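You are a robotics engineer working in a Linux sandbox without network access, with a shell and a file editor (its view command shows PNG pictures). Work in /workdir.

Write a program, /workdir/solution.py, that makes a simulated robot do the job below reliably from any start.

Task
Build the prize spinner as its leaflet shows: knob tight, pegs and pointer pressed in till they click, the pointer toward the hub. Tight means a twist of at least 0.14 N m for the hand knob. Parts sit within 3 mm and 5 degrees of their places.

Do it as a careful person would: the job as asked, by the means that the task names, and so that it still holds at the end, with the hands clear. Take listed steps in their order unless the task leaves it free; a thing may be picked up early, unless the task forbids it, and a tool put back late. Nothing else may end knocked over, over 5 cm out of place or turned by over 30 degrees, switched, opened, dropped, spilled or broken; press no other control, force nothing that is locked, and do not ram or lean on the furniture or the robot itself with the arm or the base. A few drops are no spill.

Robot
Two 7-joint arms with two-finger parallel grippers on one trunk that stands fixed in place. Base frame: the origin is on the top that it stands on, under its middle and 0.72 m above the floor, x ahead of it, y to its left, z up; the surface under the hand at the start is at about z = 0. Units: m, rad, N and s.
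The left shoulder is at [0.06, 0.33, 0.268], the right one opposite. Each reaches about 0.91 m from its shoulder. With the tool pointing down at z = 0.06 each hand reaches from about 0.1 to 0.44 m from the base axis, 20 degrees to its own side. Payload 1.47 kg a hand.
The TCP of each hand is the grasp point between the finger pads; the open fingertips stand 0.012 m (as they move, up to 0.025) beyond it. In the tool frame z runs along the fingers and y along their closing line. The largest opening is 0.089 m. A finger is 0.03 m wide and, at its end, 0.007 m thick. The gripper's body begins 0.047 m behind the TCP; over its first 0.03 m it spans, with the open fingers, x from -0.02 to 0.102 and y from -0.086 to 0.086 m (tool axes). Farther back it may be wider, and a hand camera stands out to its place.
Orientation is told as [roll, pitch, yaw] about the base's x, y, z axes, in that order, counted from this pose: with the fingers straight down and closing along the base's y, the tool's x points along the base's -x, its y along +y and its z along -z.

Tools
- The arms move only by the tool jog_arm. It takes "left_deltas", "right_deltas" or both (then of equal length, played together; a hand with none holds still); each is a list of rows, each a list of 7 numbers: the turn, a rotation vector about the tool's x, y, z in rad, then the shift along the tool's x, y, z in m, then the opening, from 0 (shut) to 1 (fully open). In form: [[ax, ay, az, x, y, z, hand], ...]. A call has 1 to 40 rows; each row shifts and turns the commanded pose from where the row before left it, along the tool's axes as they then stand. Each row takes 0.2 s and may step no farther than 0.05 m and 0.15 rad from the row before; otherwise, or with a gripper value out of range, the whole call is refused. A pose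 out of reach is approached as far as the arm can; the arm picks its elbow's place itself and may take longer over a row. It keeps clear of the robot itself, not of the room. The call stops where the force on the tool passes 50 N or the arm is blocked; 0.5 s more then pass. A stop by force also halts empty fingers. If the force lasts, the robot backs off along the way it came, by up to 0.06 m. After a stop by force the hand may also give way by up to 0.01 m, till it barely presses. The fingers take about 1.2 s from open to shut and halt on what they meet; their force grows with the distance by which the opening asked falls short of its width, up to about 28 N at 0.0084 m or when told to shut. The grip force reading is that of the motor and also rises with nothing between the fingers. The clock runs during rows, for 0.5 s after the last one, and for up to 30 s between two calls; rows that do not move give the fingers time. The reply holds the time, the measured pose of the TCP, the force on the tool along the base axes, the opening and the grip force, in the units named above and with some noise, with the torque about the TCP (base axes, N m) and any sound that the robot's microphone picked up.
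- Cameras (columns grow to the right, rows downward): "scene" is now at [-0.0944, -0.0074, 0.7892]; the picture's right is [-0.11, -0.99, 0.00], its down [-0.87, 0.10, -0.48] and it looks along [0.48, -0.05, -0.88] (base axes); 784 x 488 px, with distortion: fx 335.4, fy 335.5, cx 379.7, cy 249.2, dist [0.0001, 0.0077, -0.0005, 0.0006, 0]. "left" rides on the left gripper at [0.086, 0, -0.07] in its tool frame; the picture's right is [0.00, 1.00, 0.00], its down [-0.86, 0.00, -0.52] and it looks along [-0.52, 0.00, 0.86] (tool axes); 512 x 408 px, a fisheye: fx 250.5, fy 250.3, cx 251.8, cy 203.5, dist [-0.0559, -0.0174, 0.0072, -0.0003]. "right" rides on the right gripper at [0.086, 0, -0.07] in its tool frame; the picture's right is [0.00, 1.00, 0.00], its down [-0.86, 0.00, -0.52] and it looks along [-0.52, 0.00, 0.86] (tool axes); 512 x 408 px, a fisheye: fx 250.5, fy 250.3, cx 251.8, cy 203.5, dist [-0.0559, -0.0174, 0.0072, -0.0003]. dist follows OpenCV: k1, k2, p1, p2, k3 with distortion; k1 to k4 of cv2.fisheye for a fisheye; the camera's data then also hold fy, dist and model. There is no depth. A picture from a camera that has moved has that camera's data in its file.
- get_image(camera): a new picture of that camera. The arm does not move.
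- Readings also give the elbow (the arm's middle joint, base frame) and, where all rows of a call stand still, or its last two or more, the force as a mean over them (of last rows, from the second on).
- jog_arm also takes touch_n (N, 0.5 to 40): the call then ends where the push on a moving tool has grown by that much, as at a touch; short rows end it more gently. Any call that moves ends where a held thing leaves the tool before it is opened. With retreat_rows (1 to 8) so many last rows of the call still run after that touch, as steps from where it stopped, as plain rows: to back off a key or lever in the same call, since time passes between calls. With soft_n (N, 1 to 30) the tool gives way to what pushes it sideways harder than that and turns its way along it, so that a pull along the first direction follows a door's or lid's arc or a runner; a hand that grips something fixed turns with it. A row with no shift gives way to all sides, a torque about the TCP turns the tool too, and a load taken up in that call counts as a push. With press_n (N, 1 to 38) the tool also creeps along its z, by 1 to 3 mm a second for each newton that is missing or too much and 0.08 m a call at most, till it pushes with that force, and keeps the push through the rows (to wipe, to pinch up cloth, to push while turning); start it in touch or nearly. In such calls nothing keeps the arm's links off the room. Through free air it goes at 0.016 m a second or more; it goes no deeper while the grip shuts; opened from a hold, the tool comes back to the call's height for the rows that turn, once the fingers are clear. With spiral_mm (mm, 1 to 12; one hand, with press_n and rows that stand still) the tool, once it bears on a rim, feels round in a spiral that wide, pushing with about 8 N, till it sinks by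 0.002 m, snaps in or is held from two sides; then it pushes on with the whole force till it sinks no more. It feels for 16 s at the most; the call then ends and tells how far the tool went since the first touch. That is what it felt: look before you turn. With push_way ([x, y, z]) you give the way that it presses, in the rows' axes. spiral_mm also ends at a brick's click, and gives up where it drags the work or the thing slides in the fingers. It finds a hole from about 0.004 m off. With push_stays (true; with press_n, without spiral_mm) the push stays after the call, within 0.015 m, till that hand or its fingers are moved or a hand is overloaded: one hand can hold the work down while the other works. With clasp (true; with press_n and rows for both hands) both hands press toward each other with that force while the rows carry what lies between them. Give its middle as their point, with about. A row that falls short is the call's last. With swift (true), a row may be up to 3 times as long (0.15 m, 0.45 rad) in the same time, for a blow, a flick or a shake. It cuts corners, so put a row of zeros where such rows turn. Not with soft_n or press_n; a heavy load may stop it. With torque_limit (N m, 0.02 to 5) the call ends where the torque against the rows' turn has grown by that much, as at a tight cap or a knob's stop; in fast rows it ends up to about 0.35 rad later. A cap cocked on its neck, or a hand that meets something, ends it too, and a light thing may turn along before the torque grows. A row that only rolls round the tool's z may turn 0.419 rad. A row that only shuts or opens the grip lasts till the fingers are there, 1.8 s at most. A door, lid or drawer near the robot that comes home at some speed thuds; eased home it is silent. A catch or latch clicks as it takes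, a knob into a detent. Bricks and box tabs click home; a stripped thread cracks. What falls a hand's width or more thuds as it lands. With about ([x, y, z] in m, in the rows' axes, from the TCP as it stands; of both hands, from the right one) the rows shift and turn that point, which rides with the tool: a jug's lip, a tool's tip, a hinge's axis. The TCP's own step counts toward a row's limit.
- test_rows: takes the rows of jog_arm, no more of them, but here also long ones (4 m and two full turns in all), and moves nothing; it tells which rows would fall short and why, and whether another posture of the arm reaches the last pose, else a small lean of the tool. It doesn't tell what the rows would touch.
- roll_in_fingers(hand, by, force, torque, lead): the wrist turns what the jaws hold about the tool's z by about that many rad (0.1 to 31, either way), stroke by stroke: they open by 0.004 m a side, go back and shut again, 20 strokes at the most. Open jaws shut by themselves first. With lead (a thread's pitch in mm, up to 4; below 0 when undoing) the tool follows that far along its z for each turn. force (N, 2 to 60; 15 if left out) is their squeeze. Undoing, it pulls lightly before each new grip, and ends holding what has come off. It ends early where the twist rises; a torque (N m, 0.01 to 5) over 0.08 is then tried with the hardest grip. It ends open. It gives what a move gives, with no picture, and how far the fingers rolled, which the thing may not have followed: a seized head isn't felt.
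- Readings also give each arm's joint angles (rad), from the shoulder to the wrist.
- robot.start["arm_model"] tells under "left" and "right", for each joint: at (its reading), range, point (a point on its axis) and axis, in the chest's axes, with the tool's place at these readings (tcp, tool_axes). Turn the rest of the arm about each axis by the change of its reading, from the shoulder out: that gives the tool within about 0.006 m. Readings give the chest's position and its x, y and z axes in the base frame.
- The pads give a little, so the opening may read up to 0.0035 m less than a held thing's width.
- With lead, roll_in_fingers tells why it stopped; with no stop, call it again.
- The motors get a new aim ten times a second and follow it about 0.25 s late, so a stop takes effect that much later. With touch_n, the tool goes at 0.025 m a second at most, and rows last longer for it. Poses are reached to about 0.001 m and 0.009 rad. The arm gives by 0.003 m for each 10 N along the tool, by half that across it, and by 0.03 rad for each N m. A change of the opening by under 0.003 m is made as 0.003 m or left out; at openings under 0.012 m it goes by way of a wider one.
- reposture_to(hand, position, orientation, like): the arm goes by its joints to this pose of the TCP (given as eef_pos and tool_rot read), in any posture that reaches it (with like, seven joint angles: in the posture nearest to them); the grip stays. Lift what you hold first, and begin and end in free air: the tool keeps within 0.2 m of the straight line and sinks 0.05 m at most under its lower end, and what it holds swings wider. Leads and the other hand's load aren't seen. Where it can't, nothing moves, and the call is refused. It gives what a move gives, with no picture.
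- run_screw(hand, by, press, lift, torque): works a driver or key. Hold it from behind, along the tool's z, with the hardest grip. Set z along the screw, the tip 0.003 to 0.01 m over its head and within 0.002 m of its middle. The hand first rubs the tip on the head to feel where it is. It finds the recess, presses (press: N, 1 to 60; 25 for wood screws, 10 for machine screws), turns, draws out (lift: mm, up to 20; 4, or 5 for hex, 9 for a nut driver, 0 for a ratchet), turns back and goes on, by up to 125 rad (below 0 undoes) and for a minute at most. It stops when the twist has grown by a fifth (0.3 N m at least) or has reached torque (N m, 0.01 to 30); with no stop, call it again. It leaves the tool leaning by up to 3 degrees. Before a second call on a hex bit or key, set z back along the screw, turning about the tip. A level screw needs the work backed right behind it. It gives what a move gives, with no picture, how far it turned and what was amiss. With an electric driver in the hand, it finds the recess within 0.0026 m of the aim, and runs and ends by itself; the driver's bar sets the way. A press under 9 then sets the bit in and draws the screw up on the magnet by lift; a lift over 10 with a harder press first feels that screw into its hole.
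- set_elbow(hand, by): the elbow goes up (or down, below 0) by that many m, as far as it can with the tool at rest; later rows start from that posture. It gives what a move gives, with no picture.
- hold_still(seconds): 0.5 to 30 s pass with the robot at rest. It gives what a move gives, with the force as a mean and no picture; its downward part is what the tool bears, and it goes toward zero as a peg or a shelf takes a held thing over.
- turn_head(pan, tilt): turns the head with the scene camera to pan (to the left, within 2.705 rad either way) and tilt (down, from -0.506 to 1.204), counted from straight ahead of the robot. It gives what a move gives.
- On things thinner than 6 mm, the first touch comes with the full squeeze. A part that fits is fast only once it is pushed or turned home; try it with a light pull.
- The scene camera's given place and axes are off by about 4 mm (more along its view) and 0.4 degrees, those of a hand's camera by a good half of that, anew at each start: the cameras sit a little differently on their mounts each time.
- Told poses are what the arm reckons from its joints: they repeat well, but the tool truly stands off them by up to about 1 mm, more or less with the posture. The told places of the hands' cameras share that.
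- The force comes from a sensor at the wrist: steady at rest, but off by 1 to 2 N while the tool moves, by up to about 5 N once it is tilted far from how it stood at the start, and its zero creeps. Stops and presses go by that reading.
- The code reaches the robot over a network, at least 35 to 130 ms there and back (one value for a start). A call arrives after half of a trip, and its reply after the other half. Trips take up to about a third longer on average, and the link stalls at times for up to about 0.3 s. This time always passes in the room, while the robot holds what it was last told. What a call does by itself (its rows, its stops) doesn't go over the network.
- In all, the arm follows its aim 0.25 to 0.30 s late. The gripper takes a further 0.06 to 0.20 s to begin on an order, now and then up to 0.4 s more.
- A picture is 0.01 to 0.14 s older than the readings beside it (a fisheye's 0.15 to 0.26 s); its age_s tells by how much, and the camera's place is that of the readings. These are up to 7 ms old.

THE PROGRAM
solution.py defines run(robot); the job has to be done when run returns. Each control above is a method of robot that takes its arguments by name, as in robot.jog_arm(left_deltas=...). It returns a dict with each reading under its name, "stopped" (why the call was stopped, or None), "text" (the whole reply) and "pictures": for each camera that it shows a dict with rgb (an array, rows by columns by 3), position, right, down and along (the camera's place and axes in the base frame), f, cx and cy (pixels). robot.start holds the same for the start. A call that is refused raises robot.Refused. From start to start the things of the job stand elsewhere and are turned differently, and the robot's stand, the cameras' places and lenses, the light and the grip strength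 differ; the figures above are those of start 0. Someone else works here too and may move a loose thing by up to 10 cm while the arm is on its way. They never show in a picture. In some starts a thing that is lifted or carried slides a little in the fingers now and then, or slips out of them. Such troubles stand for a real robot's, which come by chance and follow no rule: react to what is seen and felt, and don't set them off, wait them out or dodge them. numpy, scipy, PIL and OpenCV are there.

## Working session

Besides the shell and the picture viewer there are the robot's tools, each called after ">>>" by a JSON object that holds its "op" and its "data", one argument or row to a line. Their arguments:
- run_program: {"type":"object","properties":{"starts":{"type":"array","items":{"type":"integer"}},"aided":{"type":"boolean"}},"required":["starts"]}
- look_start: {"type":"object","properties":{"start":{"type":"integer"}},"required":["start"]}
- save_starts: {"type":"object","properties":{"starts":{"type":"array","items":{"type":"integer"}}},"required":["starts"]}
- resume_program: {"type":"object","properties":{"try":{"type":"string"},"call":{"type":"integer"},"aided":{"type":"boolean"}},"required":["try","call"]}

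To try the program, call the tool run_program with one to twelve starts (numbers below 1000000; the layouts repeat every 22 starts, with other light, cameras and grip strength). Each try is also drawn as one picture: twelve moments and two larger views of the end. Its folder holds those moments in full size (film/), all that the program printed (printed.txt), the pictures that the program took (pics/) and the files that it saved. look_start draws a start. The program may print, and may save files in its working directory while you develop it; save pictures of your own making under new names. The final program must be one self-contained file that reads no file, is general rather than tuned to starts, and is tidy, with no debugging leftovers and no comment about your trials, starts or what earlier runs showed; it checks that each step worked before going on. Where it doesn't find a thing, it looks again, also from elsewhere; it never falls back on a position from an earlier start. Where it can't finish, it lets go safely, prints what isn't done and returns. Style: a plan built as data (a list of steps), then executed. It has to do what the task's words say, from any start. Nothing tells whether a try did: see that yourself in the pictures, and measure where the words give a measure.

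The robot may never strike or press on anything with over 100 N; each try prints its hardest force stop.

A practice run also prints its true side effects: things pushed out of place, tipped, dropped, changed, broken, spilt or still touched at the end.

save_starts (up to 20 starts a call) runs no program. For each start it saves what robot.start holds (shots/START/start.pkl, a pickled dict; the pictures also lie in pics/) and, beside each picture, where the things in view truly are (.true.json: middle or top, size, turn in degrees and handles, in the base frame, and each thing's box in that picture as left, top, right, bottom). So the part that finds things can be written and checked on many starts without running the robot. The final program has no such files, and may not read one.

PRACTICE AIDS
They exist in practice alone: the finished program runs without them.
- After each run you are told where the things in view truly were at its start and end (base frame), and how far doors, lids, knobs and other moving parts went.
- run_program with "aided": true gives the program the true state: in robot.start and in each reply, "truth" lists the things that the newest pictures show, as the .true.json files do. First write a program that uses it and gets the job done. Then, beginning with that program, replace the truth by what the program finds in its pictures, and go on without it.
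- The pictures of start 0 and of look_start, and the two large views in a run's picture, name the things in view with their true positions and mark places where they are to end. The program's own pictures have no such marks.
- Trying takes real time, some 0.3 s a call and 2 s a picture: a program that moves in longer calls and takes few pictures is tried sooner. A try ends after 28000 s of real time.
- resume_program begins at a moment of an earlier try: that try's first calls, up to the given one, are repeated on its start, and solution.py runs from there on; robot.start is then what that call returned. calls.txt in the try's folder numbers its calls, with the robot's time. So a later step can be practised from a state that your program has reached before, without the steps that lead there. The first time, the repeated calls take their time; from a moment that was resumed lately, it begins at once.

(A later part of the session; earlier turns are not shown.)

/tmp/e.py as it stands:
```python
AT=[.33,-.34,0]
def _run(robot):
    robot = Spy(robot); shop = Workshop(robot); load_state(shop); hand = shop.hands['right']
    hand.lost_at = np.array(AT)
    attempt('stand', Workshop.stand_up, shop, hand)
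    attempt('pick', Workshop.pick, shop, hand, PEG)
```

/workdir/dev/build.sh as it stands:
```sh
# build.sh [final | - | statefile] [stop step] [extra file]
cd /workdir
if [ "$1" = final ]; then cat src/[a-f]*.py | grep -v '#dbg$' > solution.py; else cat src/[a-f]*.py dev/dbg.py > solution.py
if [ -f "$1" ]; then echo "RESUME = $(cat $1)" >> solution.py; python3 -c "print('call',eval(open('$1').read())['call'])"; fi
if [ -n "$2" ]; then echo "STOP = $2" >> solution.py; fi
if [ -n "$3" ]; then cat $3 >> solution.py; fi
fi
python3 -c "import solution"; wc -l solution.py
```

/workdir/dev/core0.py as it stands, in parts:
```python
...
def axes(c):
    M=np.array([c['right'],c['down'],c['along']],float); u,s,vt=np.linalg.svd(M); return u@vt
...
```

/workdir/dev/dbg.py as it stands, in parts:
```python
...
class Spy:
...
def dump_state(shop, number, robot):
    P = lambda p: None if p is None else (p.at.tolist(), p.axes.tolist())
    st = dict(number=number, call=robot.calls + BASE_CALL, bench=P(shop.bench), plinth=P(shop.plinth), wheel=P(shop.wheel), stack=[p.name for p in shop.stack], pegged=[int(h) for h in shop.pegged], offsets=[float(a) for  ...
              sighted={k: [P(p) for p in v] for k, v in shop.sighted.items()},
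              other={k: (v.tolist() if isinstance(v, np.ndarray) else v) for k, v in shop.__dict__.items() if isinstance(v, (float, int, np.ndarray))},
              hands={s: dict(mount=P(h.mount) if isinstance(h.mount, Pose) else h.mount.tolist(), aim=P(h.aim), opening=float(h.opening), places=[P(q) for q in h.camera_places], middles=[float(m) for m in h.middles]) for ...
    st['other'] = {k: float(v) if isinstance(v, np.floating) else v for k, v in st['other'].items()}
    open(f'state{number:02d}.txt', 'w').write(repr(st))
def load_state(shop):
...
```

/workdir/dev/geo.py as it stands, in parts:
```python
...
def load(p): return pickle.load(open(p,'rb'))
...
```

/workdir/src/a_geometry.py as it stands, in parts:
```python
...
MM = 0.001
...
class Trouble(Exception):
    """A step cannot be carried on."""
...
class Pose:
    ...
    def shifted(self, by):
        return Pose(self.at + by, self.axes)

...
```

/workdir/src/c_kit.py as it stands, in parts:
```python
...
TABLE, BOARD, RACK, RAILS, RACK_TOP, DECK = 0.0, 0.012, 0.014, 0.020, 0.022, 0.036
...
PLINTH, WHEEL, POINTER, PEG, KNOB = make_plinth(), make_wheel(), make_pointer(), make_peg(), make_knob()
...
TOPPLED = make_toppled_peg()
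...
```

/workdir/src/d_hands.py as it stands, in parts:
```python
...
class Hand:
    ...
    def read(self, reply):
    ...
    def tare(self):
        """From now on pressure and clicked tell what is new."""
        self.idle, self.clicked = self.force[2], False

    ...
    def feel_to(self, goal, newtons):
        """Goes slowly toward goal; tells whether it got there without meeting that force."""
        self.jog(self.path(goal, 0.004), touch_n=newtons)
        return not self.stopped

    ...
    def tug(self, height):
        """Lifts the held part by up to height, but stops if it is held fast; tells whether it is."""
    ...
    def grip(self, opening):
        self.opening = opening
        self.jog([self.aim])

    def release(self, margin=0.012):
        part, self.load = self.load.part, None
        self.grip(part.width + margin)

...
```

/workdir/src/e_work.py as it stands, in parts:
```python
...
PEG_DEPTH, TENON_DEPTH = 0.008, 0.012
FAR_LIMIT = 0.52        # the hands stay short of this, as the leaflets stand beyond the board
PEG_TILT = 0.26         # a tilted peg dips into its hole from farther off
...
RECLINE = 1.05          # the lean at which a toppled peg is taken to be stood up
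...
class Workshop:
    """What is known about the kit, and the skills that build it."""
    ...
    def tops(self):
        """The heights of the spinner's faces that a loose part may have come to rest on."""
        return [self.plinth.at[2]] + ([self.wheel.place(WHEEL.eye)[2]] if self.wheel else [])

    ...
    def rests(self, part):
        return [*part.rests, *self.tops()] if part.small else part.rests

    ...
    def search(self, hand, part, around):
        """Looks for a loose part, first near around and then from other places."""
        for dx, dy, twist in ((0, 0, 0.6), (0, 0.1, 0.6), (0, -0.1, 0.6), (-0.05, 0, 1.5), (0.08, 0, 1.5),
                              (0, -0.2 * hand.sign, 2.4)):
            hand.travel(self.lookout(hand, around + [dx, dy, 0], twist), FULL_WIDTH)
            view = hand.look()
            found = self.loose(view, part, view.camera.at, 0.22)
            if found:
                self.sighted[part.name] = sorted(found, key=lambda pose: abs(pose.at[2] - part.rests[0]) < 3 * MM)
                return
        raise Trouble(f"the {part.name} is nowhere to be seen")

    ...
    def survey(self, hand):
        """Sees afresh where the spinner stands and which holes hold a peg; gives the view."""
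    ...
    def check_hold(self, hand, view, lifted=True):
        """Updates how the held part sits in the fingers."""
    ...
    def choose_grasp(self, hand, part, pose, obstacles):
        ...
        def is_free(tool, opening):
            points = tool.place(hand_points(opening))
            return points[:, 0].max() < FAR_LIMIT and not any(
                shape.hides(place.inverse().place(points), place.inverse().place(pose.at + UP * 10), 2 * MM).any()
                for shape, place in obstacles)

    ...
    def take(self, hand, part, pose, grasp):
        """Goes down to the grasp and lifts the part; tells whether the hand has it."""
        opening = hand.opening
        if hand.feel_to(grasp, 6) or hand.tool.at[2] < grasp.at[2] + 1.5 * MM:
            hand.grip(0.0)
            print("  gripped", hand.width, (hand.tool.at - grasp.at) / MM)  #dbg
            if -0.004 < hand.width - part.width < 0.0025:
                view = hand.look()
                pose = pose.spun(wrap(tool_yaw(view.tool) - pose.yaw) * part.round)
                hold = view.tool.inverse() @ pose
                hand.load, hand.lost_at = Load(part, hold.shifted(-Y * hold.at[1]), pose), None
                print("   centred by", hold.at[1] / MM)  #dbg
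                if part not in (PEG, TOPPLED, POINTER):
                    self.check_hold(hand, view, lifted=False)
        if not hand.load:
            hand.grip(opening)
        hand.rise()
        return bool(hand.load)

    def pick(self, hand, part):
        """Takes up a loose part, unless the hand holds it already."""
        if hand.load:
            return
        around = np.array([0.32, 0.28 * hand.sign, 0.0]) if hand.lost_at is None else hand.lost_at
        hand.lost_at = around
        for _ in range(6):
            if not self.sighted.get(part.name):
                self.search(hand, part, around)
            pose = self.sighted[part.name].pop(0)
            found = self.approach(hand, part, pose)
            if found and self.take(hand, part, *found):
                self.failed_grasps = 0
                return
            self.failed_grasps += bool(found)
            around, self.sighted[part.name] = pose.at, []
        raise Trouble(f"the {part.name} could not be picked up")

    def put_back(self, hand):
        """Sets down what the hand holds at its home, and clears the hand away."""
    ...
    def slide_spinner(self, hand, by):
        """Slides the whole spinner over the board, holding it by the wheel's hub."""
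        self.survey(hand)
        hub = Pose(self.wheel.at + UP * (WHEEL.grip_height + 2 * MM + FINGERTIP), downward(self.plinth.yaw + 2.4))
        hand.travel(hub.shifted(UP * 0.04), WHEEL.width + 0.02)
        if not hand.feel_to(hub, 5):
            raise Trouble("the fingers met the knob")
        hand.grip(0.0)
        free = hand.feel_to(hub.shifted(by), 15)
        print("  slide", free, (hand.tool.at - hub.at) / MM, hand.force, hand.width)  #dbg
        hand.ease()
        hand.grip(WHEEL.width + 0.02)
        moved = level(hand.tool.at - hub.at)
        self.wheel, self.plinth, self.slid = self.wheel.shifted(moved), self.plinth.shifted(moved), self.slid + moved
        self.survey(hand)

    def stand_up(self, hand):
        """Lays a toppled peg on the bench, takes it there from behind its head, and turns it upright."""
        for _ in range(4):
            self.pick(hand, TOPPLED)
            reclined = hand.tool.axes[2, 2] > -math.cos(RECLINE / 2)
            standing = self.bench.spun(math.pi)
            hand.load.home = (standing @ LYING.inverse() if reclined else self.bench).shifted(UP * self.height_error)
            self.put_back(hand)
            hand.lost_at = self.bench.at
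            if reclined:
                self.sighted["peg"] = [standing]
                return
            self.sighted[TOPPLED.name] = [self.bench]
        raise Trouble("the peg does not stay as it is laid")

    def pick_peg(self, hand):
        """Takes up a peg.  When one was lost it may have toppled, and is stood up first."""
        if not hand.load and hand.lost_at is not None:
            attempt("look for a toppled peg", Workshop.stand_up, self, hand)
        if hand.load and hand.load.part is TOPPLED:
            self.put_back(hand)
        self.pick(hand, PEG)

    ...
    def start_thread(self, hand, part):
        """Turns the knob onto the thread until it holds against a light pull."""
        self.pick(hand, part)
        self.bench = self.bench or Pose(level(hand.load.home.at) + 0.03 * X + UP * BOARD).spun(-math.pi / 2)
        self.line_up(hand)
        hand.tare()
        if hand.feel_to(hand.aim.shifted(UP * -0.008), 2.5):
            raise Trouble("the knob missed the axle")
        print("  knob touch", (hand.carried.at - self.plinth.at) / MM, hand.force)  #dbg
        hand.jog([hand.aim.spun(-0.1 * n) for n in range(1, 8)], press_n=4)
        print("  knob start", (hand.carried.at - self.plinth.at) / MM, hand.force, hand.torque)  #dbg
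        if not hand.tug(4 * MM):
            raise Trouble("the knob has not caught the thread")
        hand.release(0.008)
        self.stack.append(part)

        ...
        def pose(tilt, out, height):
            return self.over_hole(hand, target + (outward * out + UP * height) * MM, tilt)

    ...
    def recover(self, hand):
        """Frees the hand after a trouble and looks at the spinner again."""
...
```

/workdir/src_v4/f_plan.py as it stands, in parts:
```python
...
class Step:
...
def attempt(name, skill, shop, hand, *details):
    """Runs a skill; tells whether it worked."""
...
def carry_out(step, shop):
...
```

```bash
cd /workdir && grep -v '^$' runs/042_start0/printed.txt | cut -c1-250
```

```text
True [ 0.4  0.  -0.2]
gripped [0.2 0.2 0.8] [0.01 0.03 0.01]
1 [0.2888 0.4088 0.4223] [ 0.3 -4.2  2. ] [-0.06  0.03  0.02]
2 [0.2888 0.6088 0.3223] [ 2.  -7.7  2.9] [-0.13 -0.02  0.01]
3 [-0.4112  3.0088  0.4223] [ 0.7 -7.8  2.9] [-0.11 -0.01  0.02]
4 [-0.2112  4.8088  0.2223] [-0.4 -8.3  3.2] [-0.11  0.02  0.02]
5 [-0.4112  6.2088 -0.0777] [-0.7 -8.8  4. ] [-0.11  0.02  0.02]
6 [-0.6112  9.4088 -0.0777] [ 0.9 -6.8  1.5] [-0.14  0.06  0.03]
7 [-0.7112 11.4088 -0.1777] [-0.2 -6.3  1.6] [-0.12  0.04  0.01]
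8 [-0.6112 13.7088  0.0223] [-0.2 -6.3  0.6] [-0.07  0.03  0.  ]
9 [-0.9112 15.9088 -0.0777] [-0.4 -5.   0.6] [-0.16  0.07  0.01]
10 [-0.6112 17.6088 -0.2777] [ 0.3 -5.1 -0.1] [-0.07  0.03  0.01]
[-1.7112 39.2088 -0.9777] [-2.6 -3.6 -0.3] [-0.02  0.02  0.  ] None
[-1.3112 58.8088 -0.8777] [ 0.  -6.   0.4] [-0.06  0.01 -0.01] None
[-1.1112  2.9088  0.1223] [ 0.6  4.7 -0.1] [ 0.07 -0.01  0.02] None
   T look 0 [276.0, -81.0, 160.0] [('knob', 281, -84, 102, 0)]
```

```bash
cd /workdir && python3 - <<'EOF'
import pickle,glob,json
import numpy as np
L=[]
for s in range(22):
    f=glob.glob(f'/workdir/shots/{s}/**/*scene.true.json',recursive=True)
    j=json.load(open(f[0])); j=j if isinstance(j,list) else [v for v in j.values() if isinstance(v,list)][0]
    b=[t for t in j if 'board' in t['name']][0]
    for t in j:
        if 'leaflet' in t['name']:
            if s==0: print({k:v for k,v in t.items()})
            L.append([t['centre'][0],t['centre'][0]-b['centre'][0]])
L=np.array(L); print(L.min(0),L.max(0))
def sub(f,a,b):
    s=open(f).read(); assert s.count(a)==1,(f,a,s.count(a)); open(f,'w').write(s.replace(a,b))
f='src/e_work.py'
sub(f,"hand.feel_to(hub.shifted(by), 15)","hand.feel_to(hub.shifted(by), 25)")
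sub(f,"key=lambda pose: abs(pose.at[2] - part.rests[0]) < 3 * MM)","key=lambda pose: abs(pose.at[2] - RACK) < MM)")
sub(f,"around, self.sighted[part.name] = pose.at, []","around = pose.at")
EOF
```

```text
Traceback (most recent call last):
  File "<stdin>", line 7, in <module>
IndexError: list index out of range
```

```bash
cd /workdir && python3 - <<'EOF'
def sub(f,a,b):
    s=open(f).read(); assert s.count(a)==1,(f,a,s.count(a)); open(f,'w').write(s.replace(a,b))
f='src/e_work.py'
sub(f,"hand.feel_to(hub.shifted(by), 15)","hand.feel_to(hub.shifted(by), 25)")
sub(f,"key=lambda pose: abs(pose.at[2] - part.rests[0]) < 3 * MM)","key=lambda pose: abs(pose.at[2] - RACK) < MM)")
sub(f,"around, self.sighted[part.name] = pose.at, []","around = pose.at")
import pickle,glob,json
import numpy as np
L=[]
for s in range(22):
    f=glob.glob(f'/workdir/shots/{s}/**/*scene.true.json',recursive=True)
    j=json.load(open(f[0])); j=j if isinstance(j,list) else [v for v in j.values() if isinstance(v,list) and v and isinstance(v[0],dict)][0]
    for t in j:
        if 'leaflet' in t['name']:
            if s==0: print({k:v for k,v in t.items()})
            L.append(t['centre'])
L=np.array(L); print(L.min(0),L.max(0))
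EOF
```

```text
[0.632 0.17  0.133] [0.632 0.17  0.133]
```

```bash
cd /workdir && python3 - <<'EOF'
import pickle,glob
for f in sorted(glob.glob('runs/039_start[02]/look00[0-3]*.pkl')):
    p,r,tr=pickle.load(open(f,'rb'))
    for t in tr:
        if 'leaflet' in t['name']: print(f[5:15],t)
EOF
```

```text
039_start0 {'name': 'leaflet', 'centre': [0.632, 0.17, 0.133], 'size': [0.42, 0.193, 0.265], 'yaw': -90.0, 'tilt': 0, 'foot_top_z': [0.0, 0.265]}
039_start0 {'name': 'leaflet', 'centre': [0.632, 0.17, 0.133], 'size': [0.42, 0.193, 0.265], 'yaw': -90.0, 'tilt': 0, 'foot_top_z': [0.0, 0.265]}
039_start0 {'name': 'leaflet', 'centre': [0.632, 0.17, 0.133], 'size': [0.42, 0.193, 0.265], 'yaw': -90.0, 'tilt': 0, 'foot_top_z': [0.0, 0.265]}
039_start0 {'name': 'leaflet', 'centre': [0.632, 0.17, 0.133], 'size': [0.42, 0.193, 0.265], 'yaw': -90.0, 'tilt': 0, 'foot_top_z': [0.0, 0.265]}
039_start2 {'name': 'leaflet', 'centre': [0.632, 0.17, 0.133], 'size': [0.42, 0.193, 0.265], 'yaw': -90.0, 'tilt': 0, 'foot_top_z': [0.0, 0.265]}
039_start2 {'name': 'leaflet', 'centre': [0.632, 0.17, 0.133], 'size': [0.42, 0.193, 0.265], 'yaw': -90.0, 'tilt': 0, 'foot_top_z': [0.0, 0.265]}
039_start2 {'name': 'leaflet', 'centre': [0.632, 0.17, 0.133], 'size': [0.42, 0.193, 0.265], 'yaw': -90.0, 'tilt': 0, 'foot_top_z': [0.0, 0.265]}
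039_start2 {'name': 'leaflet', 'centre': [0.632, 0.17, 0.133], 'size': [0.42, 0.193, 0.265], 'yaw': -90.0, 'tilt': 0, 'foot_top_z': [0.0, 0.265]}
```

```bash
cd /workdir && python3 - <<'EOF'
def sub(f,a,b):
    s=open(f).read(); assert s.count(a)==1,(f,a,s.count(a)); open(f,'w').write(s.replace(a,b))
f='src/e_work.py'
sub(f,"points[:, 0].max() < FAR_LIMIT and","(points @ [1, 0, -0.25]).max() < FAR_LIMIT and")
sub(f,"as the leaflets stand beyond the board","as the leaflets lean back from here")
EOF
cat > dev/e_up.py <<'EOF'
def _run(robot):
    robot = Spy(robot); shop = Workshop(robot); load_state(shop); hand = shop.hands['right']
    for i in range(N):
        hand.lost_at = np.array(AT)
        print('== peg',i,robot.calls)
        if not carry_out(Step('peg', 'right', Workshop.fit_peg, (PEG, len(shop.pegged)+1), 2), shop): break
        carry_out(Step('turn', 'right', Workshop.turn_wheel), shop)
        dump_state(shop, 41+i, robot)
EOF
(echo "AT=[.33,-.34,0]; N=2"; cat dev/e_up.py) > /tmp/e.py; sh dev/build.sh runs/040_start0/state40.txt 99 /tmp/e.py
```

```text
call 309
1711 solution.py
```

>>> {"op": "resume_program", "data": {
  "try": "040_start0",
  "call": 309,
  "aided": true
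}}

```text
start 0: the program ran to its end; ended at 980 s after 186 calls; force stops 0; side effects: none; picture: runs/043_start0/film.png
truly, at the start (base frame, m): spinner plinth middle [0.304, -0.084, 0.055], turned -91.0 degrees; axle collar middle [0.233, 0.322, 0.019], turned -91.0 degrees; thrust bearing middle [0.232, 0.247, 0.017], turned -91.0 degrees; thick washer middle [0.366, -0.402, 0.022], turned -91.0 degrees; painted wheel middle [0.405, 0.268, 0.026], turned -91.0 degrees; wheel peg middle [0.222, -0.228, 0.029], turned -1.0 degrees; wheel peg middle [0.222, -0.286, 0.029], turned -1.0 degrees; wheel peg middle [0.221, -0.344, 0.029], turned -1.0 degrees; wheel peg middle [0.221, -0.402, 0.029], turned -1.0 degrees; wheel peg middle [0.282, -0.228, 0.029], turned -1.0 degrees; wheel peg middle [0.282, -0.286, 0.029], turned -1.0 degrees; wheel peg middle [0.281, -0.344, 0.029], turned -1.0 degrees; wheel peg middle [0.281, -0.402, 0.029], turned -1.0 degrees; hand knob middle [0.367, -0.324, 0.023], turned -1.0 degrees; wheel pointer middle [0.366, -0.244, 0.046], turned -91.0 degrees; spinner board middle [0.344, -0.034, 0.013], turned -91.0 degrees
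truly, at the end (base frame, m): spinner plinth middle [0.307, -0.035, 0.055], turned -101.0 degrees; thick washer middle [0.283, -0.03, 0.088], turned -66.0 degrees; painted wheel middle [0.283, -0.03, 0.072], turned -11.0 degrees; wheel peg middle [0.323, -0.34, 0.018], turned -10.0 degrees; wheel peg middle [0.243, -0.192, 0.018], turned 3.0 degrees; wheel peg middle [0.28, -0.183, 0.018], turned -62.0 degrees; wheel peg middle [0.286, -0.202, 0.018], turned -88.0 degrees; wheel peg middle [0.35, -0.074, 0.075], turned 101.0 degrees; wheel peg middle [0.382, -0.085, 0.042], turned 53.0 degrees; wheel peg middle [0.361, -0.014, 0.075], turned -125.0 degrees; wheel peg middle [0.445, -0.318, 0.018], turned -15.0 degrees; hand knob middle [0.283, -0.03, 0.102], turned 86.0 degrees; wheel pointer middle [0.366, -0.244, 0.046], turned -91.0 degrees; spinner board middle [0.344, -0.034, 0.013], turned -91.0 degrees; leaflet middle [0.632, 0.17, 0.133], turned -90.0 degrees; leaflet middle [0.626, -0.291, 0.133], turned -92.0 degrees
```

```bash
cd /workdir && D='survey|follow|plinth yaw|rim|hold peg' python3 dev/sum.py runs/043_start0 | cut -c1-170 | head -120
```

```text
== peg 0 0
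 T look 0 [355, -324, 201] []
 found toppled peg [(324.1, -337.4, 12, 0.86), (242.3, -191.4, 12, 0.8), (439.2, -186.6, 12, 0.79), (234.5, -307.9, 22, 0.88), (446.8, -314.5, 12, 0.75), (275.8, -193.4, 
 T look 1 [327, -308, 180] []
 found toppled peg [(324.1, -337.5, 12, 0.85)]
 found peg [(324.9, -333.1, 0, 0.9)]
 grasp: 8 free 0
 T look 2 [324, -338, 70] [('peg', 323, -340, 18, 90)]
 found toppled peg [(324.2, -335.8, 12, 0.74)]
 foot [323.85 -338.28 15.49]
 found toppled peg [(324.2, -335.8, 12, 0.72)]
 grasp: 8 free 0
 T look 3 [270, -165, 179] []
 found toppled peg [(243.3, -188.9, 12, 0.86)]
 grasp: 0 free 1
 grasp: 8 free 1
 resync right [-0.43 1.42 -1.9] [-0.00 -0.00 -0.00]
 T look 4 [280, -55, 211] []
   > <slide True [0.64 57.8 -0.37] [0.6 -6.2 0.6] 0.03>
 T look 5 [278, 5, 211] []
 found wheel [(282.9, -29.9, 60.1, 0.86)]
 T look 6 [400, -157, 181] []
 found toppled peg [(440.3, -186.5, 12, 0.85)]
 found pointer [(373, -244.6, 14, 0.93)]
 grasp: 8 free 1
 resync right [-0.88 -0.89 -1.3] [-0.00 0.00 0.00]
 T look 7 [441, -185, 70] [('peg', 441, -190, 18, 90)]
 found toppled peg [(440.4, -189, 12, 0.8)]
 foot [439.90 -187.15 14.64]
 found toppled peg [(440.4, -188.9, 12, 0.81)]
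 grasp: 8 free 1
 gripped 0.01 [0.63 0.79 0.4]
 T look 8 [441, -188, 38] [('peg', 442, -190, 19, 90)]
 centred by -1.61
 put back [0.66 1.15 -1.30] None
 T look 9 [400, -294, 180] []
 found toppled peg [(400.4, -325.3, 12, 0.73)]
 found peg [(400.3, -331.5, 12, 0.88)]
 grasp: 9 free 0
 T look 10 [401, -339, 69] [('peg', 400, -321, 18, 90)]
 found toppled peg [(400.6, -325, 12, 0.75)]
 foot [400.51 -324.91 10.71]
 found toppled peg [(400.6, -325, 12, 0.75)]
 grasp: 9 free 0
 gripped 0.01 [0.19 0.28 0.39]
 T look 11 [401, -339, 39] [('peg', 401, -321, 18, 90)]
 centred by -0.99
 put back [0.41 -0.16 -0.46] stopped in row 6 (right hand): the force on the tool changed by as much as was asked; the commanded pose now lies on the row's line, as far a
 T look 12 [400, -294, 180] []
 found peg [(400, -324.1, 14, 1.0)]
 found peg [(400, -324.1, 14, 1.0)]
 grasp: 36 free 0
 T look 13 [403, -322, 85] [('peg', 399, -324, 27, 0)]
 found peg [(399.3, -323.7, 14, 1.0)]
 foot [400.00 -323.43 12.29]
 found peg [(399.3, -323.7, 14, 1.0)]
 grasp: 36 free 0
 gripped 0.01 [0.41 0.33 0.49]
 T look 14 [403, -321, 52] [('peg', 399, -324, 27, 1)]
 centred by 0.03
 T look 15 [286, -107, 129] [('peg', 287, -110, 103, 2)]
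   > <slid? 1.84 0.71>
 try 0 aim 0.00 at 0.56 out 0.11 F 3.3 | 65.9/4.8 65.8/5.4 65.4/7.3 64.4/7.3 64.0/9.0 <slope 0.42> 63.5/10.5 w61.2/4.5 60.9/6.8 SNAP 59.4/7.0
 T look 16 [346, -71, 160] []
== peg 1 88
 T look 17 [355, -324, 200] []
 found toppled peg [(324.3, -338, 12, 0.89), (242, -189.6, 12, 0.88), (232.7, -306.4, 12, 0.88), (276, -186.4, 12, 0.79), (447, -315.1, 12, 0.67), (288.3, -203.1, 12, 0.6
 T look 18 [328, -308, 180] []
 found toppled peg [(324.2, -336.9, 12, 0.8)]
 grasp: 8 free 0
 T look 19 [324, -337, 70] [('peg', 323, -340, 18, 90)]
 found toppled peg [(323.8, -335.5, 12, 0.73)]
 foot [323.76 -337.48 14.74]
 found toppled peg [(324.2, -333.6, 12, 0.54)]
 grasp: 8 free 0
 resync right [-1.8 0.59 0.1] [-0.00 -0.00 0.00]
 T look 20 [271, -165, 180] []
 found toppled peg [(243.4, -188.8, 12, 0.81)]
 grasp: 8 free 1
 T look 21 [244, -189, 69] [('peg', 243, -192, 18, 90)]
 found toppled peg [(243.8, -190.4, 12, 0.76), (262.2, -207.1, 0, 0.62)]
 foot [243.80 -189.18 13.61]
 found toppled peg [(243.8, -190.4, 12, 0.76)]
 grasp: 8 free 1
 T look 22 [270, -276, 180] []
 found toppled peg [(235, -307.3, 22, 0.69)]
 grasp: 8 free 2
 T look 23 [235, -308, 78] [('peg', 236, -310, 28, 90)]
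 found toppled peg [(231.4, -300.7, 12, 0.78)]
 foot [235.03 -307.34 22.53]
 found toppled peg [(235.1, -308.3, 22, 0.52)]
 grasp: 8 free 2
 gripped 0.01 [0.04 0.00 0.5]
 T look 24 [235, -308, 48] [('peg', 236, -310, 28, 90)]
 centred by -0.08
 put back [0.24 0.55 -0.48] stopped in row 6 (right hand): the force on the tool changed by as much as was asked; the commanded pose now lies on the row's line, as far al
 T look 25 [400, -294, 181] []
 found toppled peg [(400.3, -322.8, 12, 0.87)]
 found peg [(400.4, -318.7, 0, 0.89)]
 grasp: 8 free 0
 T look 26 [400, -323, 68] [('peg', 400, -326, 18, 90)]
 found toppled peg [(399.6, -321.3, 12, 0.76)]
 foot [399.92 -323.58 15.16]
 found toppled peg [(399.6, -321.4, 12, 0.72)]
 grasp: 8 free 0
 gripped 0.01 [-0.19 0.26 0.]
 T look 27 [399, -321, 38] [('peg', 400, -326, 18, 89)]
 centred by -0.19
 put back [-0.65 0.38 -0.23] stopped in row 6 (right hand): the force on the tool changed by as much as was asked; the commanded pose now lies on the row's line, as far a
 T look 28 [400, -294, 180] []
 found toppled peg [(400, -319.3, 0, 0.87)]
 grasp: 9 free 0
 T look 29 [400, -333, 57] [('peg', 399, -319, 18, 90)]
 found toppled peg [(399.4, -322.9, 12, 0.7)]
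 foot [399.62 -322.42 11.39]
 found toppled peg [(399.4, -322.9, 12, 0.7)]
 grasp: 9 free 0
 gripped 0.01 [0.39 0.07 -0.40]
 T look 30 [400, -337, 38] [('peg', 400, -318, 18, 90)]
 centred by -1.06
```

```bash
cd /workdir && D='survey|follow|plinth yaw|rim|hold peg' python3 dev/sum.py runs/043_start0 | cut -c1-170 | tail -n +121; (echo "AT=[.28,-.2,0]; N=6"; cat dev/e_up.py) > /tmp/e.py; sh dev/build.sh runs/043_start0/state42.txt 99 /tmp/e.py
```

```text
 put back [0.27 -0.47 0.18] stopped in row 6 (right hand): the force on the tool changed by as much as was asked; the commanded pose now lies on the row's line, as far al
 T look 31 [400, -292, 180] []
 found peg [(400.1, -324, 14, 1.0)]
 found peg [(400.1, -324, 14, 1.0)]
 grasp: 36 free 0
 T look 32 [403, -323, 85] [('peg', 400, -324, 27, 0)]
 found peg [(399.4, -323.5, 14, 1.0)]
 foot [400.08 -323.27 12.26]
 found peg [(399.4, -323.5, 14, 1.0)]
 grasp: 36 free 0
 gripped 0.01 [-0.34 0.04 0.69]
 T look 33 [402, -321, 52] [('peg', 400, -323, 27, 1)]
 centred by 0.18
 T look 34 [298, -106, 130] [('peg', 299, -109, 105, 3)]
 try 0 aim 0.37 at 0.42 out -0.18 F 3.0 | 65.6/4.9 65.6/5.2 65.5/6.8 65.1/8.0 <slope 0.20> 64.0/8.8 63.6/9.9 62.9/11.9 SNAP w59.4/4.7
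 T look 35 [346, -72, 160] []
call 495
1711 solution.py
```

View /workdir/runs/043_start0/film.png

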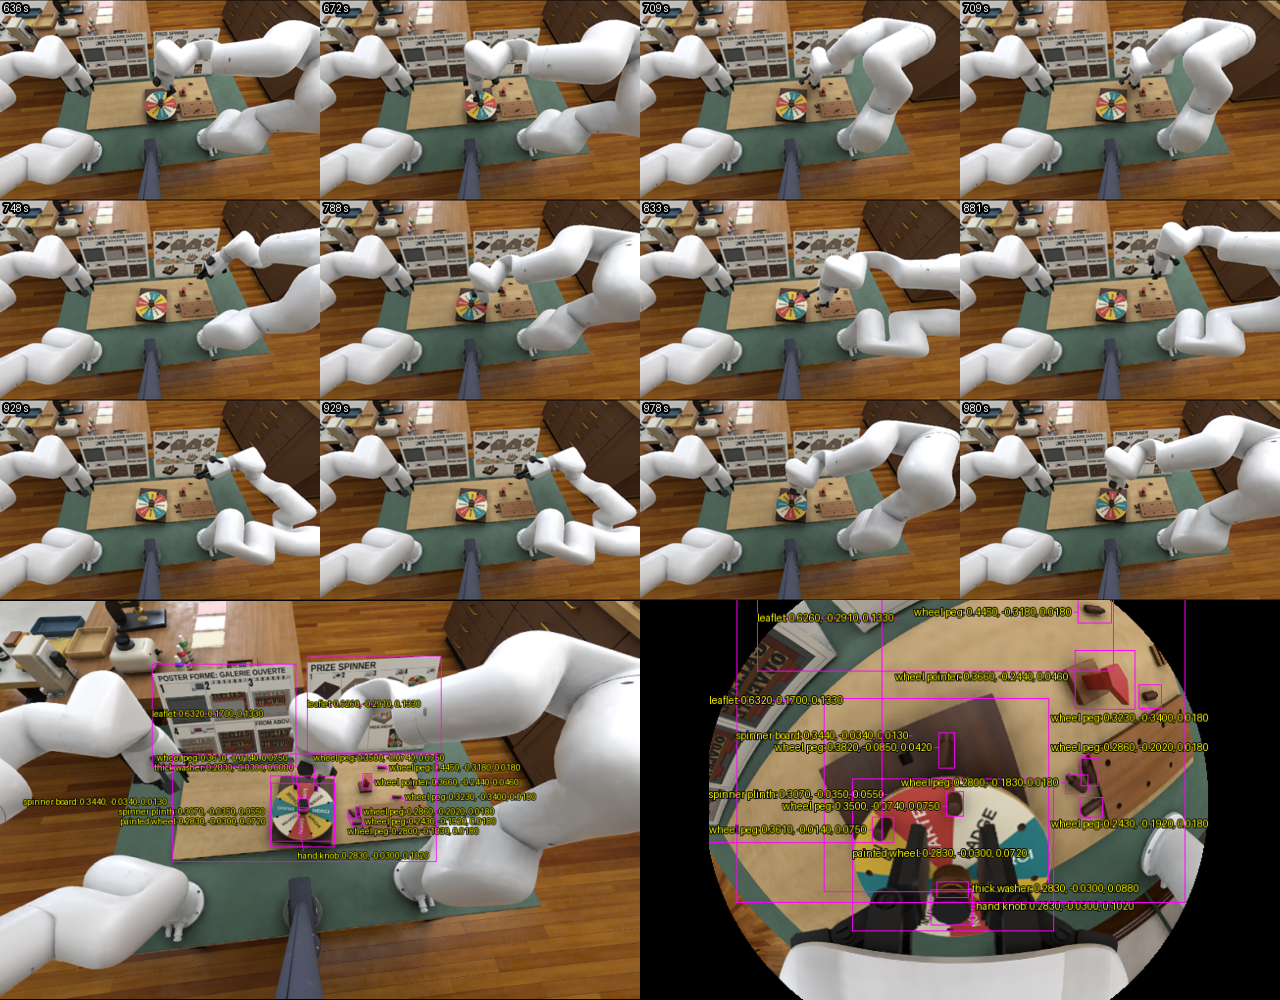

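>>> {"op": "resume_program", "data": {
  "try": "043_start0",
  "call": 495,
  "aided": true
}}

```text
start 0: the program ran to its end; ended at 1040 s after 42 calls; force stops 0; side effects: none; picture: runs/044_start0/film.png
truly, at the start (base frame, m): spinner plinth middle [0.304, -0.084, 0.055], turned -91.0 degrees; axle collar middle [0.233, 0.322, 0.019], turned -91.0 degrees; thrust bearing middle [0.232, 0.247, 0.017], turned -91.0 degrees; thick washer middle [0.366, -0.402, 0.022], turned -91.0 degrees; painted wheel middle [0.405, 0.268, 0.026], turned -91.0 degrees; wheel peg middle [0.222, -0.228, 0.029], turned -1.0 degrees; wheel peg middle [0.222, -0.286, 0.029], turned -1.0 degrees; wheel peg middle [0.221, -0.344, 0.029], turned -1.0 degrees; wheel peg middle [0.221, -0.402, 0.029], turned -1.0 degrees; wheel peg middle [0.282, -0.228, 0.029], turned -1.0 degrees; wheel peg middle [0.282, -0.286, 0.029], turned -1.0 degrees; wheel peg middle [0.281, -0.344, 0.029], turned -1.0 degrees; wheel peg middle [0.281, -0.402, 0.029], turned -1.0 degrees; hand knob middle [0.367, -0.324, 0.023], turned -1.0 degrees; wheel pointer middle [0.366, -0.244, 0.046], turned -91.0 degrees; spinner board middle [0.344, -0.034, 0.013], turned -91.0 degrees
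truly, at the end (base frame, m): spinner plinth middle [0.29, -0.072, 0.061], turned -120.0 degrees; painted wheel middle [0.267, -0.059, 0.077], turned -60.0 degrees; wheel peg middle [0.323, -0.34, 0.018], turned -10.0 degrees; wheel peg middle [0.243, -0.192, 0.018], turned 3.0 degrees; wheel peg middle [0.282, -0.183, 0.018], turned -64.0 degrees; wheel peg middle [0.286, -0.2, 0.018], turned -88.0 degrees; wheel peg middle [0.316, -0.226, 0.018], turned -169.0 degrees; wheel peg middle [0.395, 0.037, 0.018], turned -54.0 degrees; wheel peg middle [0.445, -0.317, 0.018], turned -15.0 degrees; hand knob middle [0.266, -0.059, 0.106], turned 67.0 degrees; wheel pointer middle [0.366, -0.244, 0.046], turned -91.0 degrees; spinner board middle [0.344, -0.034, 0.013], turned -91.0 degrees; leaflet middle [0.632, 0.17, 0.133], turned -90.0 degrees
```

```bash
cd /workdir && K='^[a-z=]|grasp|gripped|put back|foot|try|~' python3 dev/sum.py runs/044_start0 | cut -c1-110 | head -150
```

```text
== peg 0 0
look for a toppled peg: the right hand cannot reach [0.29 -0.17 0.2]
 grasp: 10 free 0
 grasp: 10 free 0
 foot [358.21 -56.27 62.50]
 grasp: 10 free 0
 gripped 0.01 [-0.29 0.04 0.21]
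 ~ 29 jog_arm ['heard: pop']
peg: the wheel is not to be seen on the axle
 put back [-0.88 0.31 9.21] stopped in row 5 (right hand): the force on the tool changed by as much as was ask
peg: the wheel has spun on
```

View /workdir/runs/044_start0/film.png

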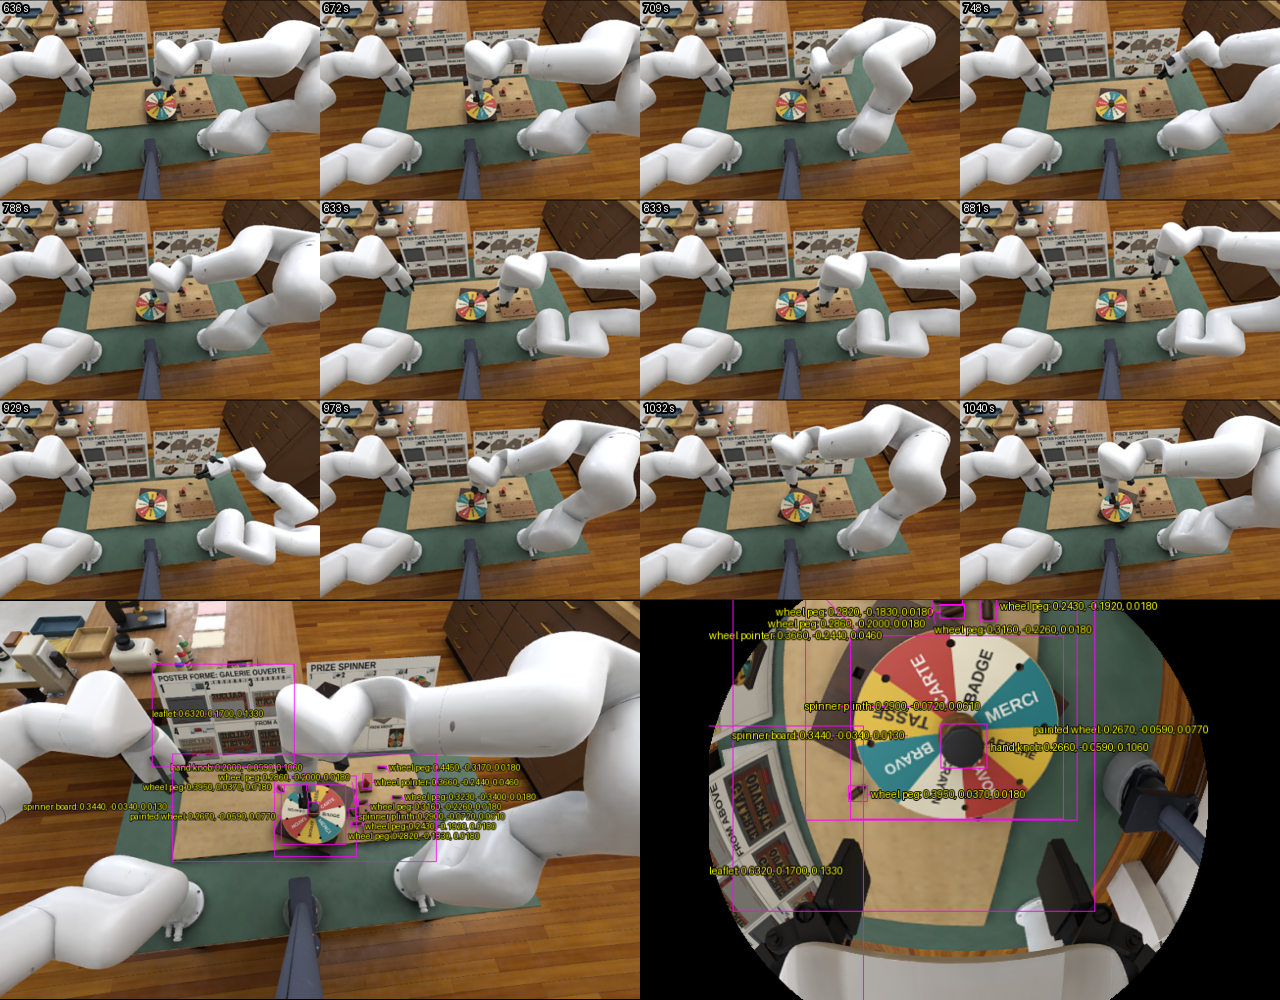

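```bash
cd /workdir && python3 dev/sum.py runs/044_start0 | cut -c1-190 | head -24
```

```text
== peg 0 0
 resync right [1.00 -11.17 1.1] [-0.00 0.00 -0.06]
look for a toppled peg: the right hand cannot reach [0.29 -0.17 0.2]
 T look 0 [293, -173, 199] []
 T look 1 [284, -70, 200] []
 found peg [(354.6, -61, 69.1, 0.91)]
 T look 2 [336, -38, 180] []
 found peg [(359, -58.4, 69.1, 0.82)]
 grasp: 10 free 0
 T look 3 [360, -54, 141] []
 T look 4 [362, -33, 200] []
 found peg [(357.6, -58.8, 69.1, 1.0)]
 T look 5 [339, -36, 180] []
 T look 6 [364, -30, 200] []
 found peg [(357.9, -58.9, 69.1, 1.0)]
 T look 7 [339, -35, 180] []
 found peg [(359.7, -58.2, 69.1, 0.79)]
 grasp: 10 free 0
 T look 8 [361, -55, 141] []
 found peg [(357.4, -59.4, 69.1, 0.79)]
 foot [358.21 -56.27 62.50]
 found peg [(357.4, -59.4, 69.1, 0.77)]
 grasp: 10 free 0
 gripped 0.01 [-0.29 0.04 0.21]
```

```bash
cd /workdir && python3 - <<'EOF'
def sub(f,a,b):
    s=open(f).read(); assert s.count(a)==1,(f,a,s.count(a)); open(f,'w').write(s.replace(a,b))
f='src/e_work.py'
sub(f,'''            hand.grip(0.0)
            print("  gripped", hand.width, (hand.tool.at - grasp.at) / MM)  #dbg
''','''            hand.tare()
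            hand.grip(0.0)
            print("  gripped", hand.width, (hand.tool.at - grasp.at) / MM)  #dbg
            if pose.at[2] > self.tops()[0] + 0.01 and hand.tug(5 * MM):
                raise Trouble(f"the {part.name} that seemed loose is fast")
''')
EOF
grep -n "def take" -A24 src/e_work.py
```

```text
256:    def take(self, hand, part, pose, grasp):
257-        """Goes down to the grasp and lifts the part; tells whether the hand has it."""
258-        opening = hand.opening
259-        if hand.feel_to(grasp, 6) or hand.tool.at[2] < grasp.at[2] + 1.5 * MM:
260-            hand.tare()
261-            hand.grip(0.0)
262-            print("  gripped", hand.width, (hand.tool.at - grasp.at) / MM)  #dbg
263-            if pose.at[2] > self.tops()[0] + 0.01 and hand.tug(5 * MM):
264-                raise Trouble(f"the {part.name} that seemed loose is fast")
265-            if -0.004 < hand.width - part.width < 0.0025:
266-                view = hand.look()
267-                pose = pose.spun(wrap(tool_yaw(view.tool) - pose.yaw) * part.round)
268-                hold = view.tool.inverse() @ pose
269-                hand.load, hand.lost_at = Load(part, hold.shifted(-Y * hold.at[1]), pose), None
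270-                print("   centred by", hold.at[1] / MM)  #dbg
271-                if part not in (PEG, TOPPLED, POINTER):
272-                    self.check_hold(hand, view, lifted=False)
273-        if not hand.load:
274-            hand.grip(opening)
275-        hand.rise()
276-        return bool(hand.load)
277-
278-    def pick(self, hand, part):
279-        """Takes up a loose part, unless the hand holds it already."""
280-        if hand.load:
```

```bash
cd /workdir && python3 - <<'EOF'
def sub(f,a,b):
    s=open(f).read(); assert s.count(a)==1,(f,a,s.count(a)); open(f,'w').write(s.replace(a,b))
f='src/e_work.py'
sub(f,'''            if pose.at[2] > self.tops()[0] + 0.01 and hand.tug(5 * MM):
                raise Trouble(f"the {part.name} that seemed loose is fast")
''','')
sub(f,'''                    self.check_hold(hand, view, lifted=False)
''','''                    self.check_hold(hand, view, lifted=False)
                # What seems to stand loose on the wheel may be fixed in it.
                if pose.at[2] > self.tops()[0] + 0.01 and hand.tug(5 * MM):
                    hand.release()
                    self.survey(hand)
''')
sub(f,"reclined = hand.tool.axes[2, 2] > -math.cos(RECLINE / 2)","reclined = hand.load.hold.tilt < math.pi - RECLINE / 2")
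sub(f,'''        if not hand.load and hand.lost_at is not None:
            attempt("look for a toppled peg", Workshop.stand_up, self, hand)
        if hand.load and hand.load.part is TOPPLED:
            self.put_back(hand)
''','''        unsure = hand.load.part is TOPPLED if hand.load else hand.lost_at is not None
        if unsure and not attempt("look for a toppled peg", Workshop.stand_up, self, hand):
            self.put_back(hand)
            self.recover(hand)
''')
s=open('dev/e_up.py').read().replace("len(shop.pegged)+1), 2)","len(shop.pegged)+1), 3)")
open('dev/e_up.py','w').write(s)
EOF
(echo "AT=[.28,-.2,0]; N=8"; cat dev/e_up.py) > /tmp/e.py; sh dev/build.sh runs/040_start0/state40.txt 99 /tmp/e.py
```

```text
call 309
1716 solution.py
```

>>> {"op": "resume_program", "data": {
  "try": "040_start0",
  "call": 309,
  "aided": true
}}

```text
start 0: the program ran to its end; ended at 2093 s after 691 calls; force stops 0; side effects: none; picture: runs/045_start0/film.png
truly, at the start (base frame, m): spinner plinth middle [0.304, -0.084, 0.055], turned -91.0 degrees; axle collar middle [0.233, 0.322, 0.019], turned -91.0 degrees; thrust bearing middle [0.232, 0.247, 0.017], turned -91.0 degrees; thick washer middle [0.366, -0.402, 0.022], turned -91.0 degrees; painted wheel middle [0.405, 0.268, 0.026], turned -91.0 degrees; wheel peg middle [0.222, -0.228, 0.029], turned -1.0 degrees; wheel peg middle [0.222, -0.286, 0.029], turned -1.0 degrees; wheel peg middle [0.221, -0.344, 0.029], turned -1.0 degrees; wheel peg middle [0.221, -0.402, 0.029], turned -1.0 degrees; wheel peg middle [0.282, -0.228, 0.029], turned -1.0 degrees; wheel peg middle [0.282, -0.286, 0.029], turned -1.0 degrees; wheel peg middle [0.281, -0.344, 0.029], turned -1.0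 degrees; wheel peg middle [0.281, -0.402, 0.029], turned -1.0 degrees; hand knob middle [0.367, -0.324, 0.023], turned -1.0 degrees; wheel pointer middle [0.366, -0.244, 0.046], turned -91.0 degrees; spinner board middle [0.344, -0.034, 0.013], turned -91.0 degrees
truly, at the end (base frame, m): spinner plinth middle [0.308, -0.035, 0.055], turned -100.0 degrees; painted wheel middle [0.283, -0.03, 0.072], turned 124.0 degrees; wheel peg middle [0.362, -0.014, 0.076], turned 117.0 degrees; wheel peg middle [0.35, -0.074, 0.075], turned -168.0 degrees; wheel peg middle [0.286, -0.181, 0.018], turned -70.0 degrees; wheel peg middle [0.285, -0.203, 0.018], turned -91.0 degrees; wheel peg middle [0.267, 0.048, 0.076], turned -123.0 degrees; wheel peg middle [0.382, -0.085, 0.042], turned 53.0 degrees; wheel peg middle [0.217, 0.013, 0.076], turned -19.0 degrees; wheel peg middle [0.327, 0.037, 0.076], turned -78.0 degrees; hand knob middle [0.283, -0.031, 0.102], turned 87.0 degrees; wheel pointer middle [0.366, -0.244, 0.046], turned -91.0 degrees; spinner board middle [0.344, -0.034, 0.013], turned -91.0 degrees; leaflet middle [0.632, 0.17, 0.133], turned -90.0 degrees
```

```bash
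cd /workdir && K='^[a-z=]|grasp|gripped|foot|~|slide' python3 dev/sum.py runs/045_start0 | cut -c1-110 | awk '/^==|^[a-z]/{printf "\n%s ",$0; next} /foot/{printf "\n   %s",$0; next} {printf "%s;",$0}' | sed 's/grasp: /g/g; s/ free /f/g' | head -90
```

```text
== peg 0 0  g0f0; g8f0;   > <slide True [0.34 57.25 -0.97] [0. -4.6 -0.1] 0.03>; g4f0;
    foot [277.80 -185.32 14.31] g4f0; g8f1;
    foot [440.02 -186.95 14.55] g8f1; gripped 0.01 [-0.43 0.02 -0.1]; g9f0;
    foot [399.46 -325.83 14.61] g9f0; gripped 0.01 [-0.15 -0.42 -0.30]; g36f0;
    foot [400.02 -324.02 12.48] g36f0; gripped 0.01 [0.00 -0.42 -0.50];
== peg 1 84  g8f0;
    foot [243.74 -189.37 14.54] g8f0; g4f1;
    foot [281.31 -185.02 12.57] g4f1;
    foot [281.93 -185.27 14.04] g4f1; g8f2;
    foot [235.81 -308.90 25.14] g8f2; gripped 0.01 [0.26 -1.13 0.1]; g8f0;
    foot [399.53 -324.42 15.74] g8f0; gripped 0.01 [0.34 -0.45 -0.2]; g5f0;
    foot [400.53 -321.86 13.20] g9f0; gripped 0.01 [0.04 -0.08 0.09]; g36f0;
    foot [400.14 -323.30 12.47] g36f0; gripped 0.01 [0.41 0.16 0.19];
== peg 2 186  g4f0;
    foot [282.40 -201.33 12.25] g8f0; g8f1;
    foot [243.73 -189.09 13.62] g8f1; g8f2;
    foot [445.73 -315.31 15.54] g8f2; gripped 0.01 [-0.44 -0.35 -0.4]; g9f0;
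    foot [399.45 -323.31 16.19] g9f0; gripped 0.01 [0.24 0.10 -0.00]; g36f0;
    foot [400.13 -322.95 12.68] g36f0; gripped 0.01 [-0.07 -0.13 0.29];
== peg 3 265  g8f0;
    foot [243.54 -189.01 13.95] g8f0; g4f1;
    foot [282.01 -185.52 13.19] g4f1; g4f2;
    foot [281.84 -185.42 13.24] g4f2; g8f3;
    foot [324.01 -337.66 13.22] g8f3; gripped 0.01 [0.01 0.18 0.8]; g9f0;
    foot [400.01 -326.31 15.61] g9f0; gripped 0.01 [0.20 -0.25 -0.10]; g36f0;
    foot [399.56 -322.99 12.25] g36f0; gripped 0.01 [0.27 -0.30 0.59];
== peg 4 353  g8f0;
    foot [243.65 -189.24 14.47] g8f0; g4f1;
    foot [282.01 -185.35 13.40] g4f1; g4f2;
    foot [290.89 -192.43 24.08] g4f2; gripped 0.0 [-0.06 0.04 0.8]; g4f3;
    foot [282.24 -185.55 13.43] g4f3; g8f4;
    foot [243.82 -189.19 14.63] g8f4; gripped 0.01 [-0.51 0.06 -0.5]; g9f0;
    foot [399.96 -323.80 15.03] g9f0; gripped 0.01 [0.46 -0.00 -0.20]; g36f0;
    foot [399.57 -323.33 12.96] g36f0; gripped 0.01 [0.57 0.38 0.29];
== peg 5 458  g4f0;
    foot [282.05 -185.15 13.04] g4f0; g4f1;
    foot [281.98 -185.23 13.08] g4f1; g4f2;
    foot [282.32 -184.23 13.76] g4f2; g3f3;
    foot [281.97 -183.78 13.05] g3f3;
    foot [282.39 -183.40 12.49] g4f3;
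look for a toppled peg: the toppled peg could not be picked up 
peg: the peg is nowhere to be seen  g3f4;
    foot [289.86 -190.93 28.20] g4f4; gripped 0.0 [-0.14 0.40 0.1]; g3f5;
    foot [282.44 -182.71 13.50] g3f5; g8f6;
    foot [282.46 -203.08 14.07] g8f6; g3f7;
    foot [282.37 -182.56 13.47] g3f7; g3f8;
    foot [282.78 -182.67 13.85] g3f8;
look for a toppled peg: the toppled peg could not be picked up 
peg: the peg is nowhere to be seen  g3f9;
    foot [282.25 -182.61 12.88] g3f9; g3f10;
    foot [282.51 -182.74 13.73] g3f10; g3f11;
    foot [282.56 -182.81 13.48] g3f11; g3f12;
    foot [282.44 -182.75 13.32] g3f12; g3f13;
    foot [282.56 -182.73 13.76] g3f13;
look for a toppled peg: the toppled peg could not be picked up 
peg: the peg is nowhere to be seen 
```

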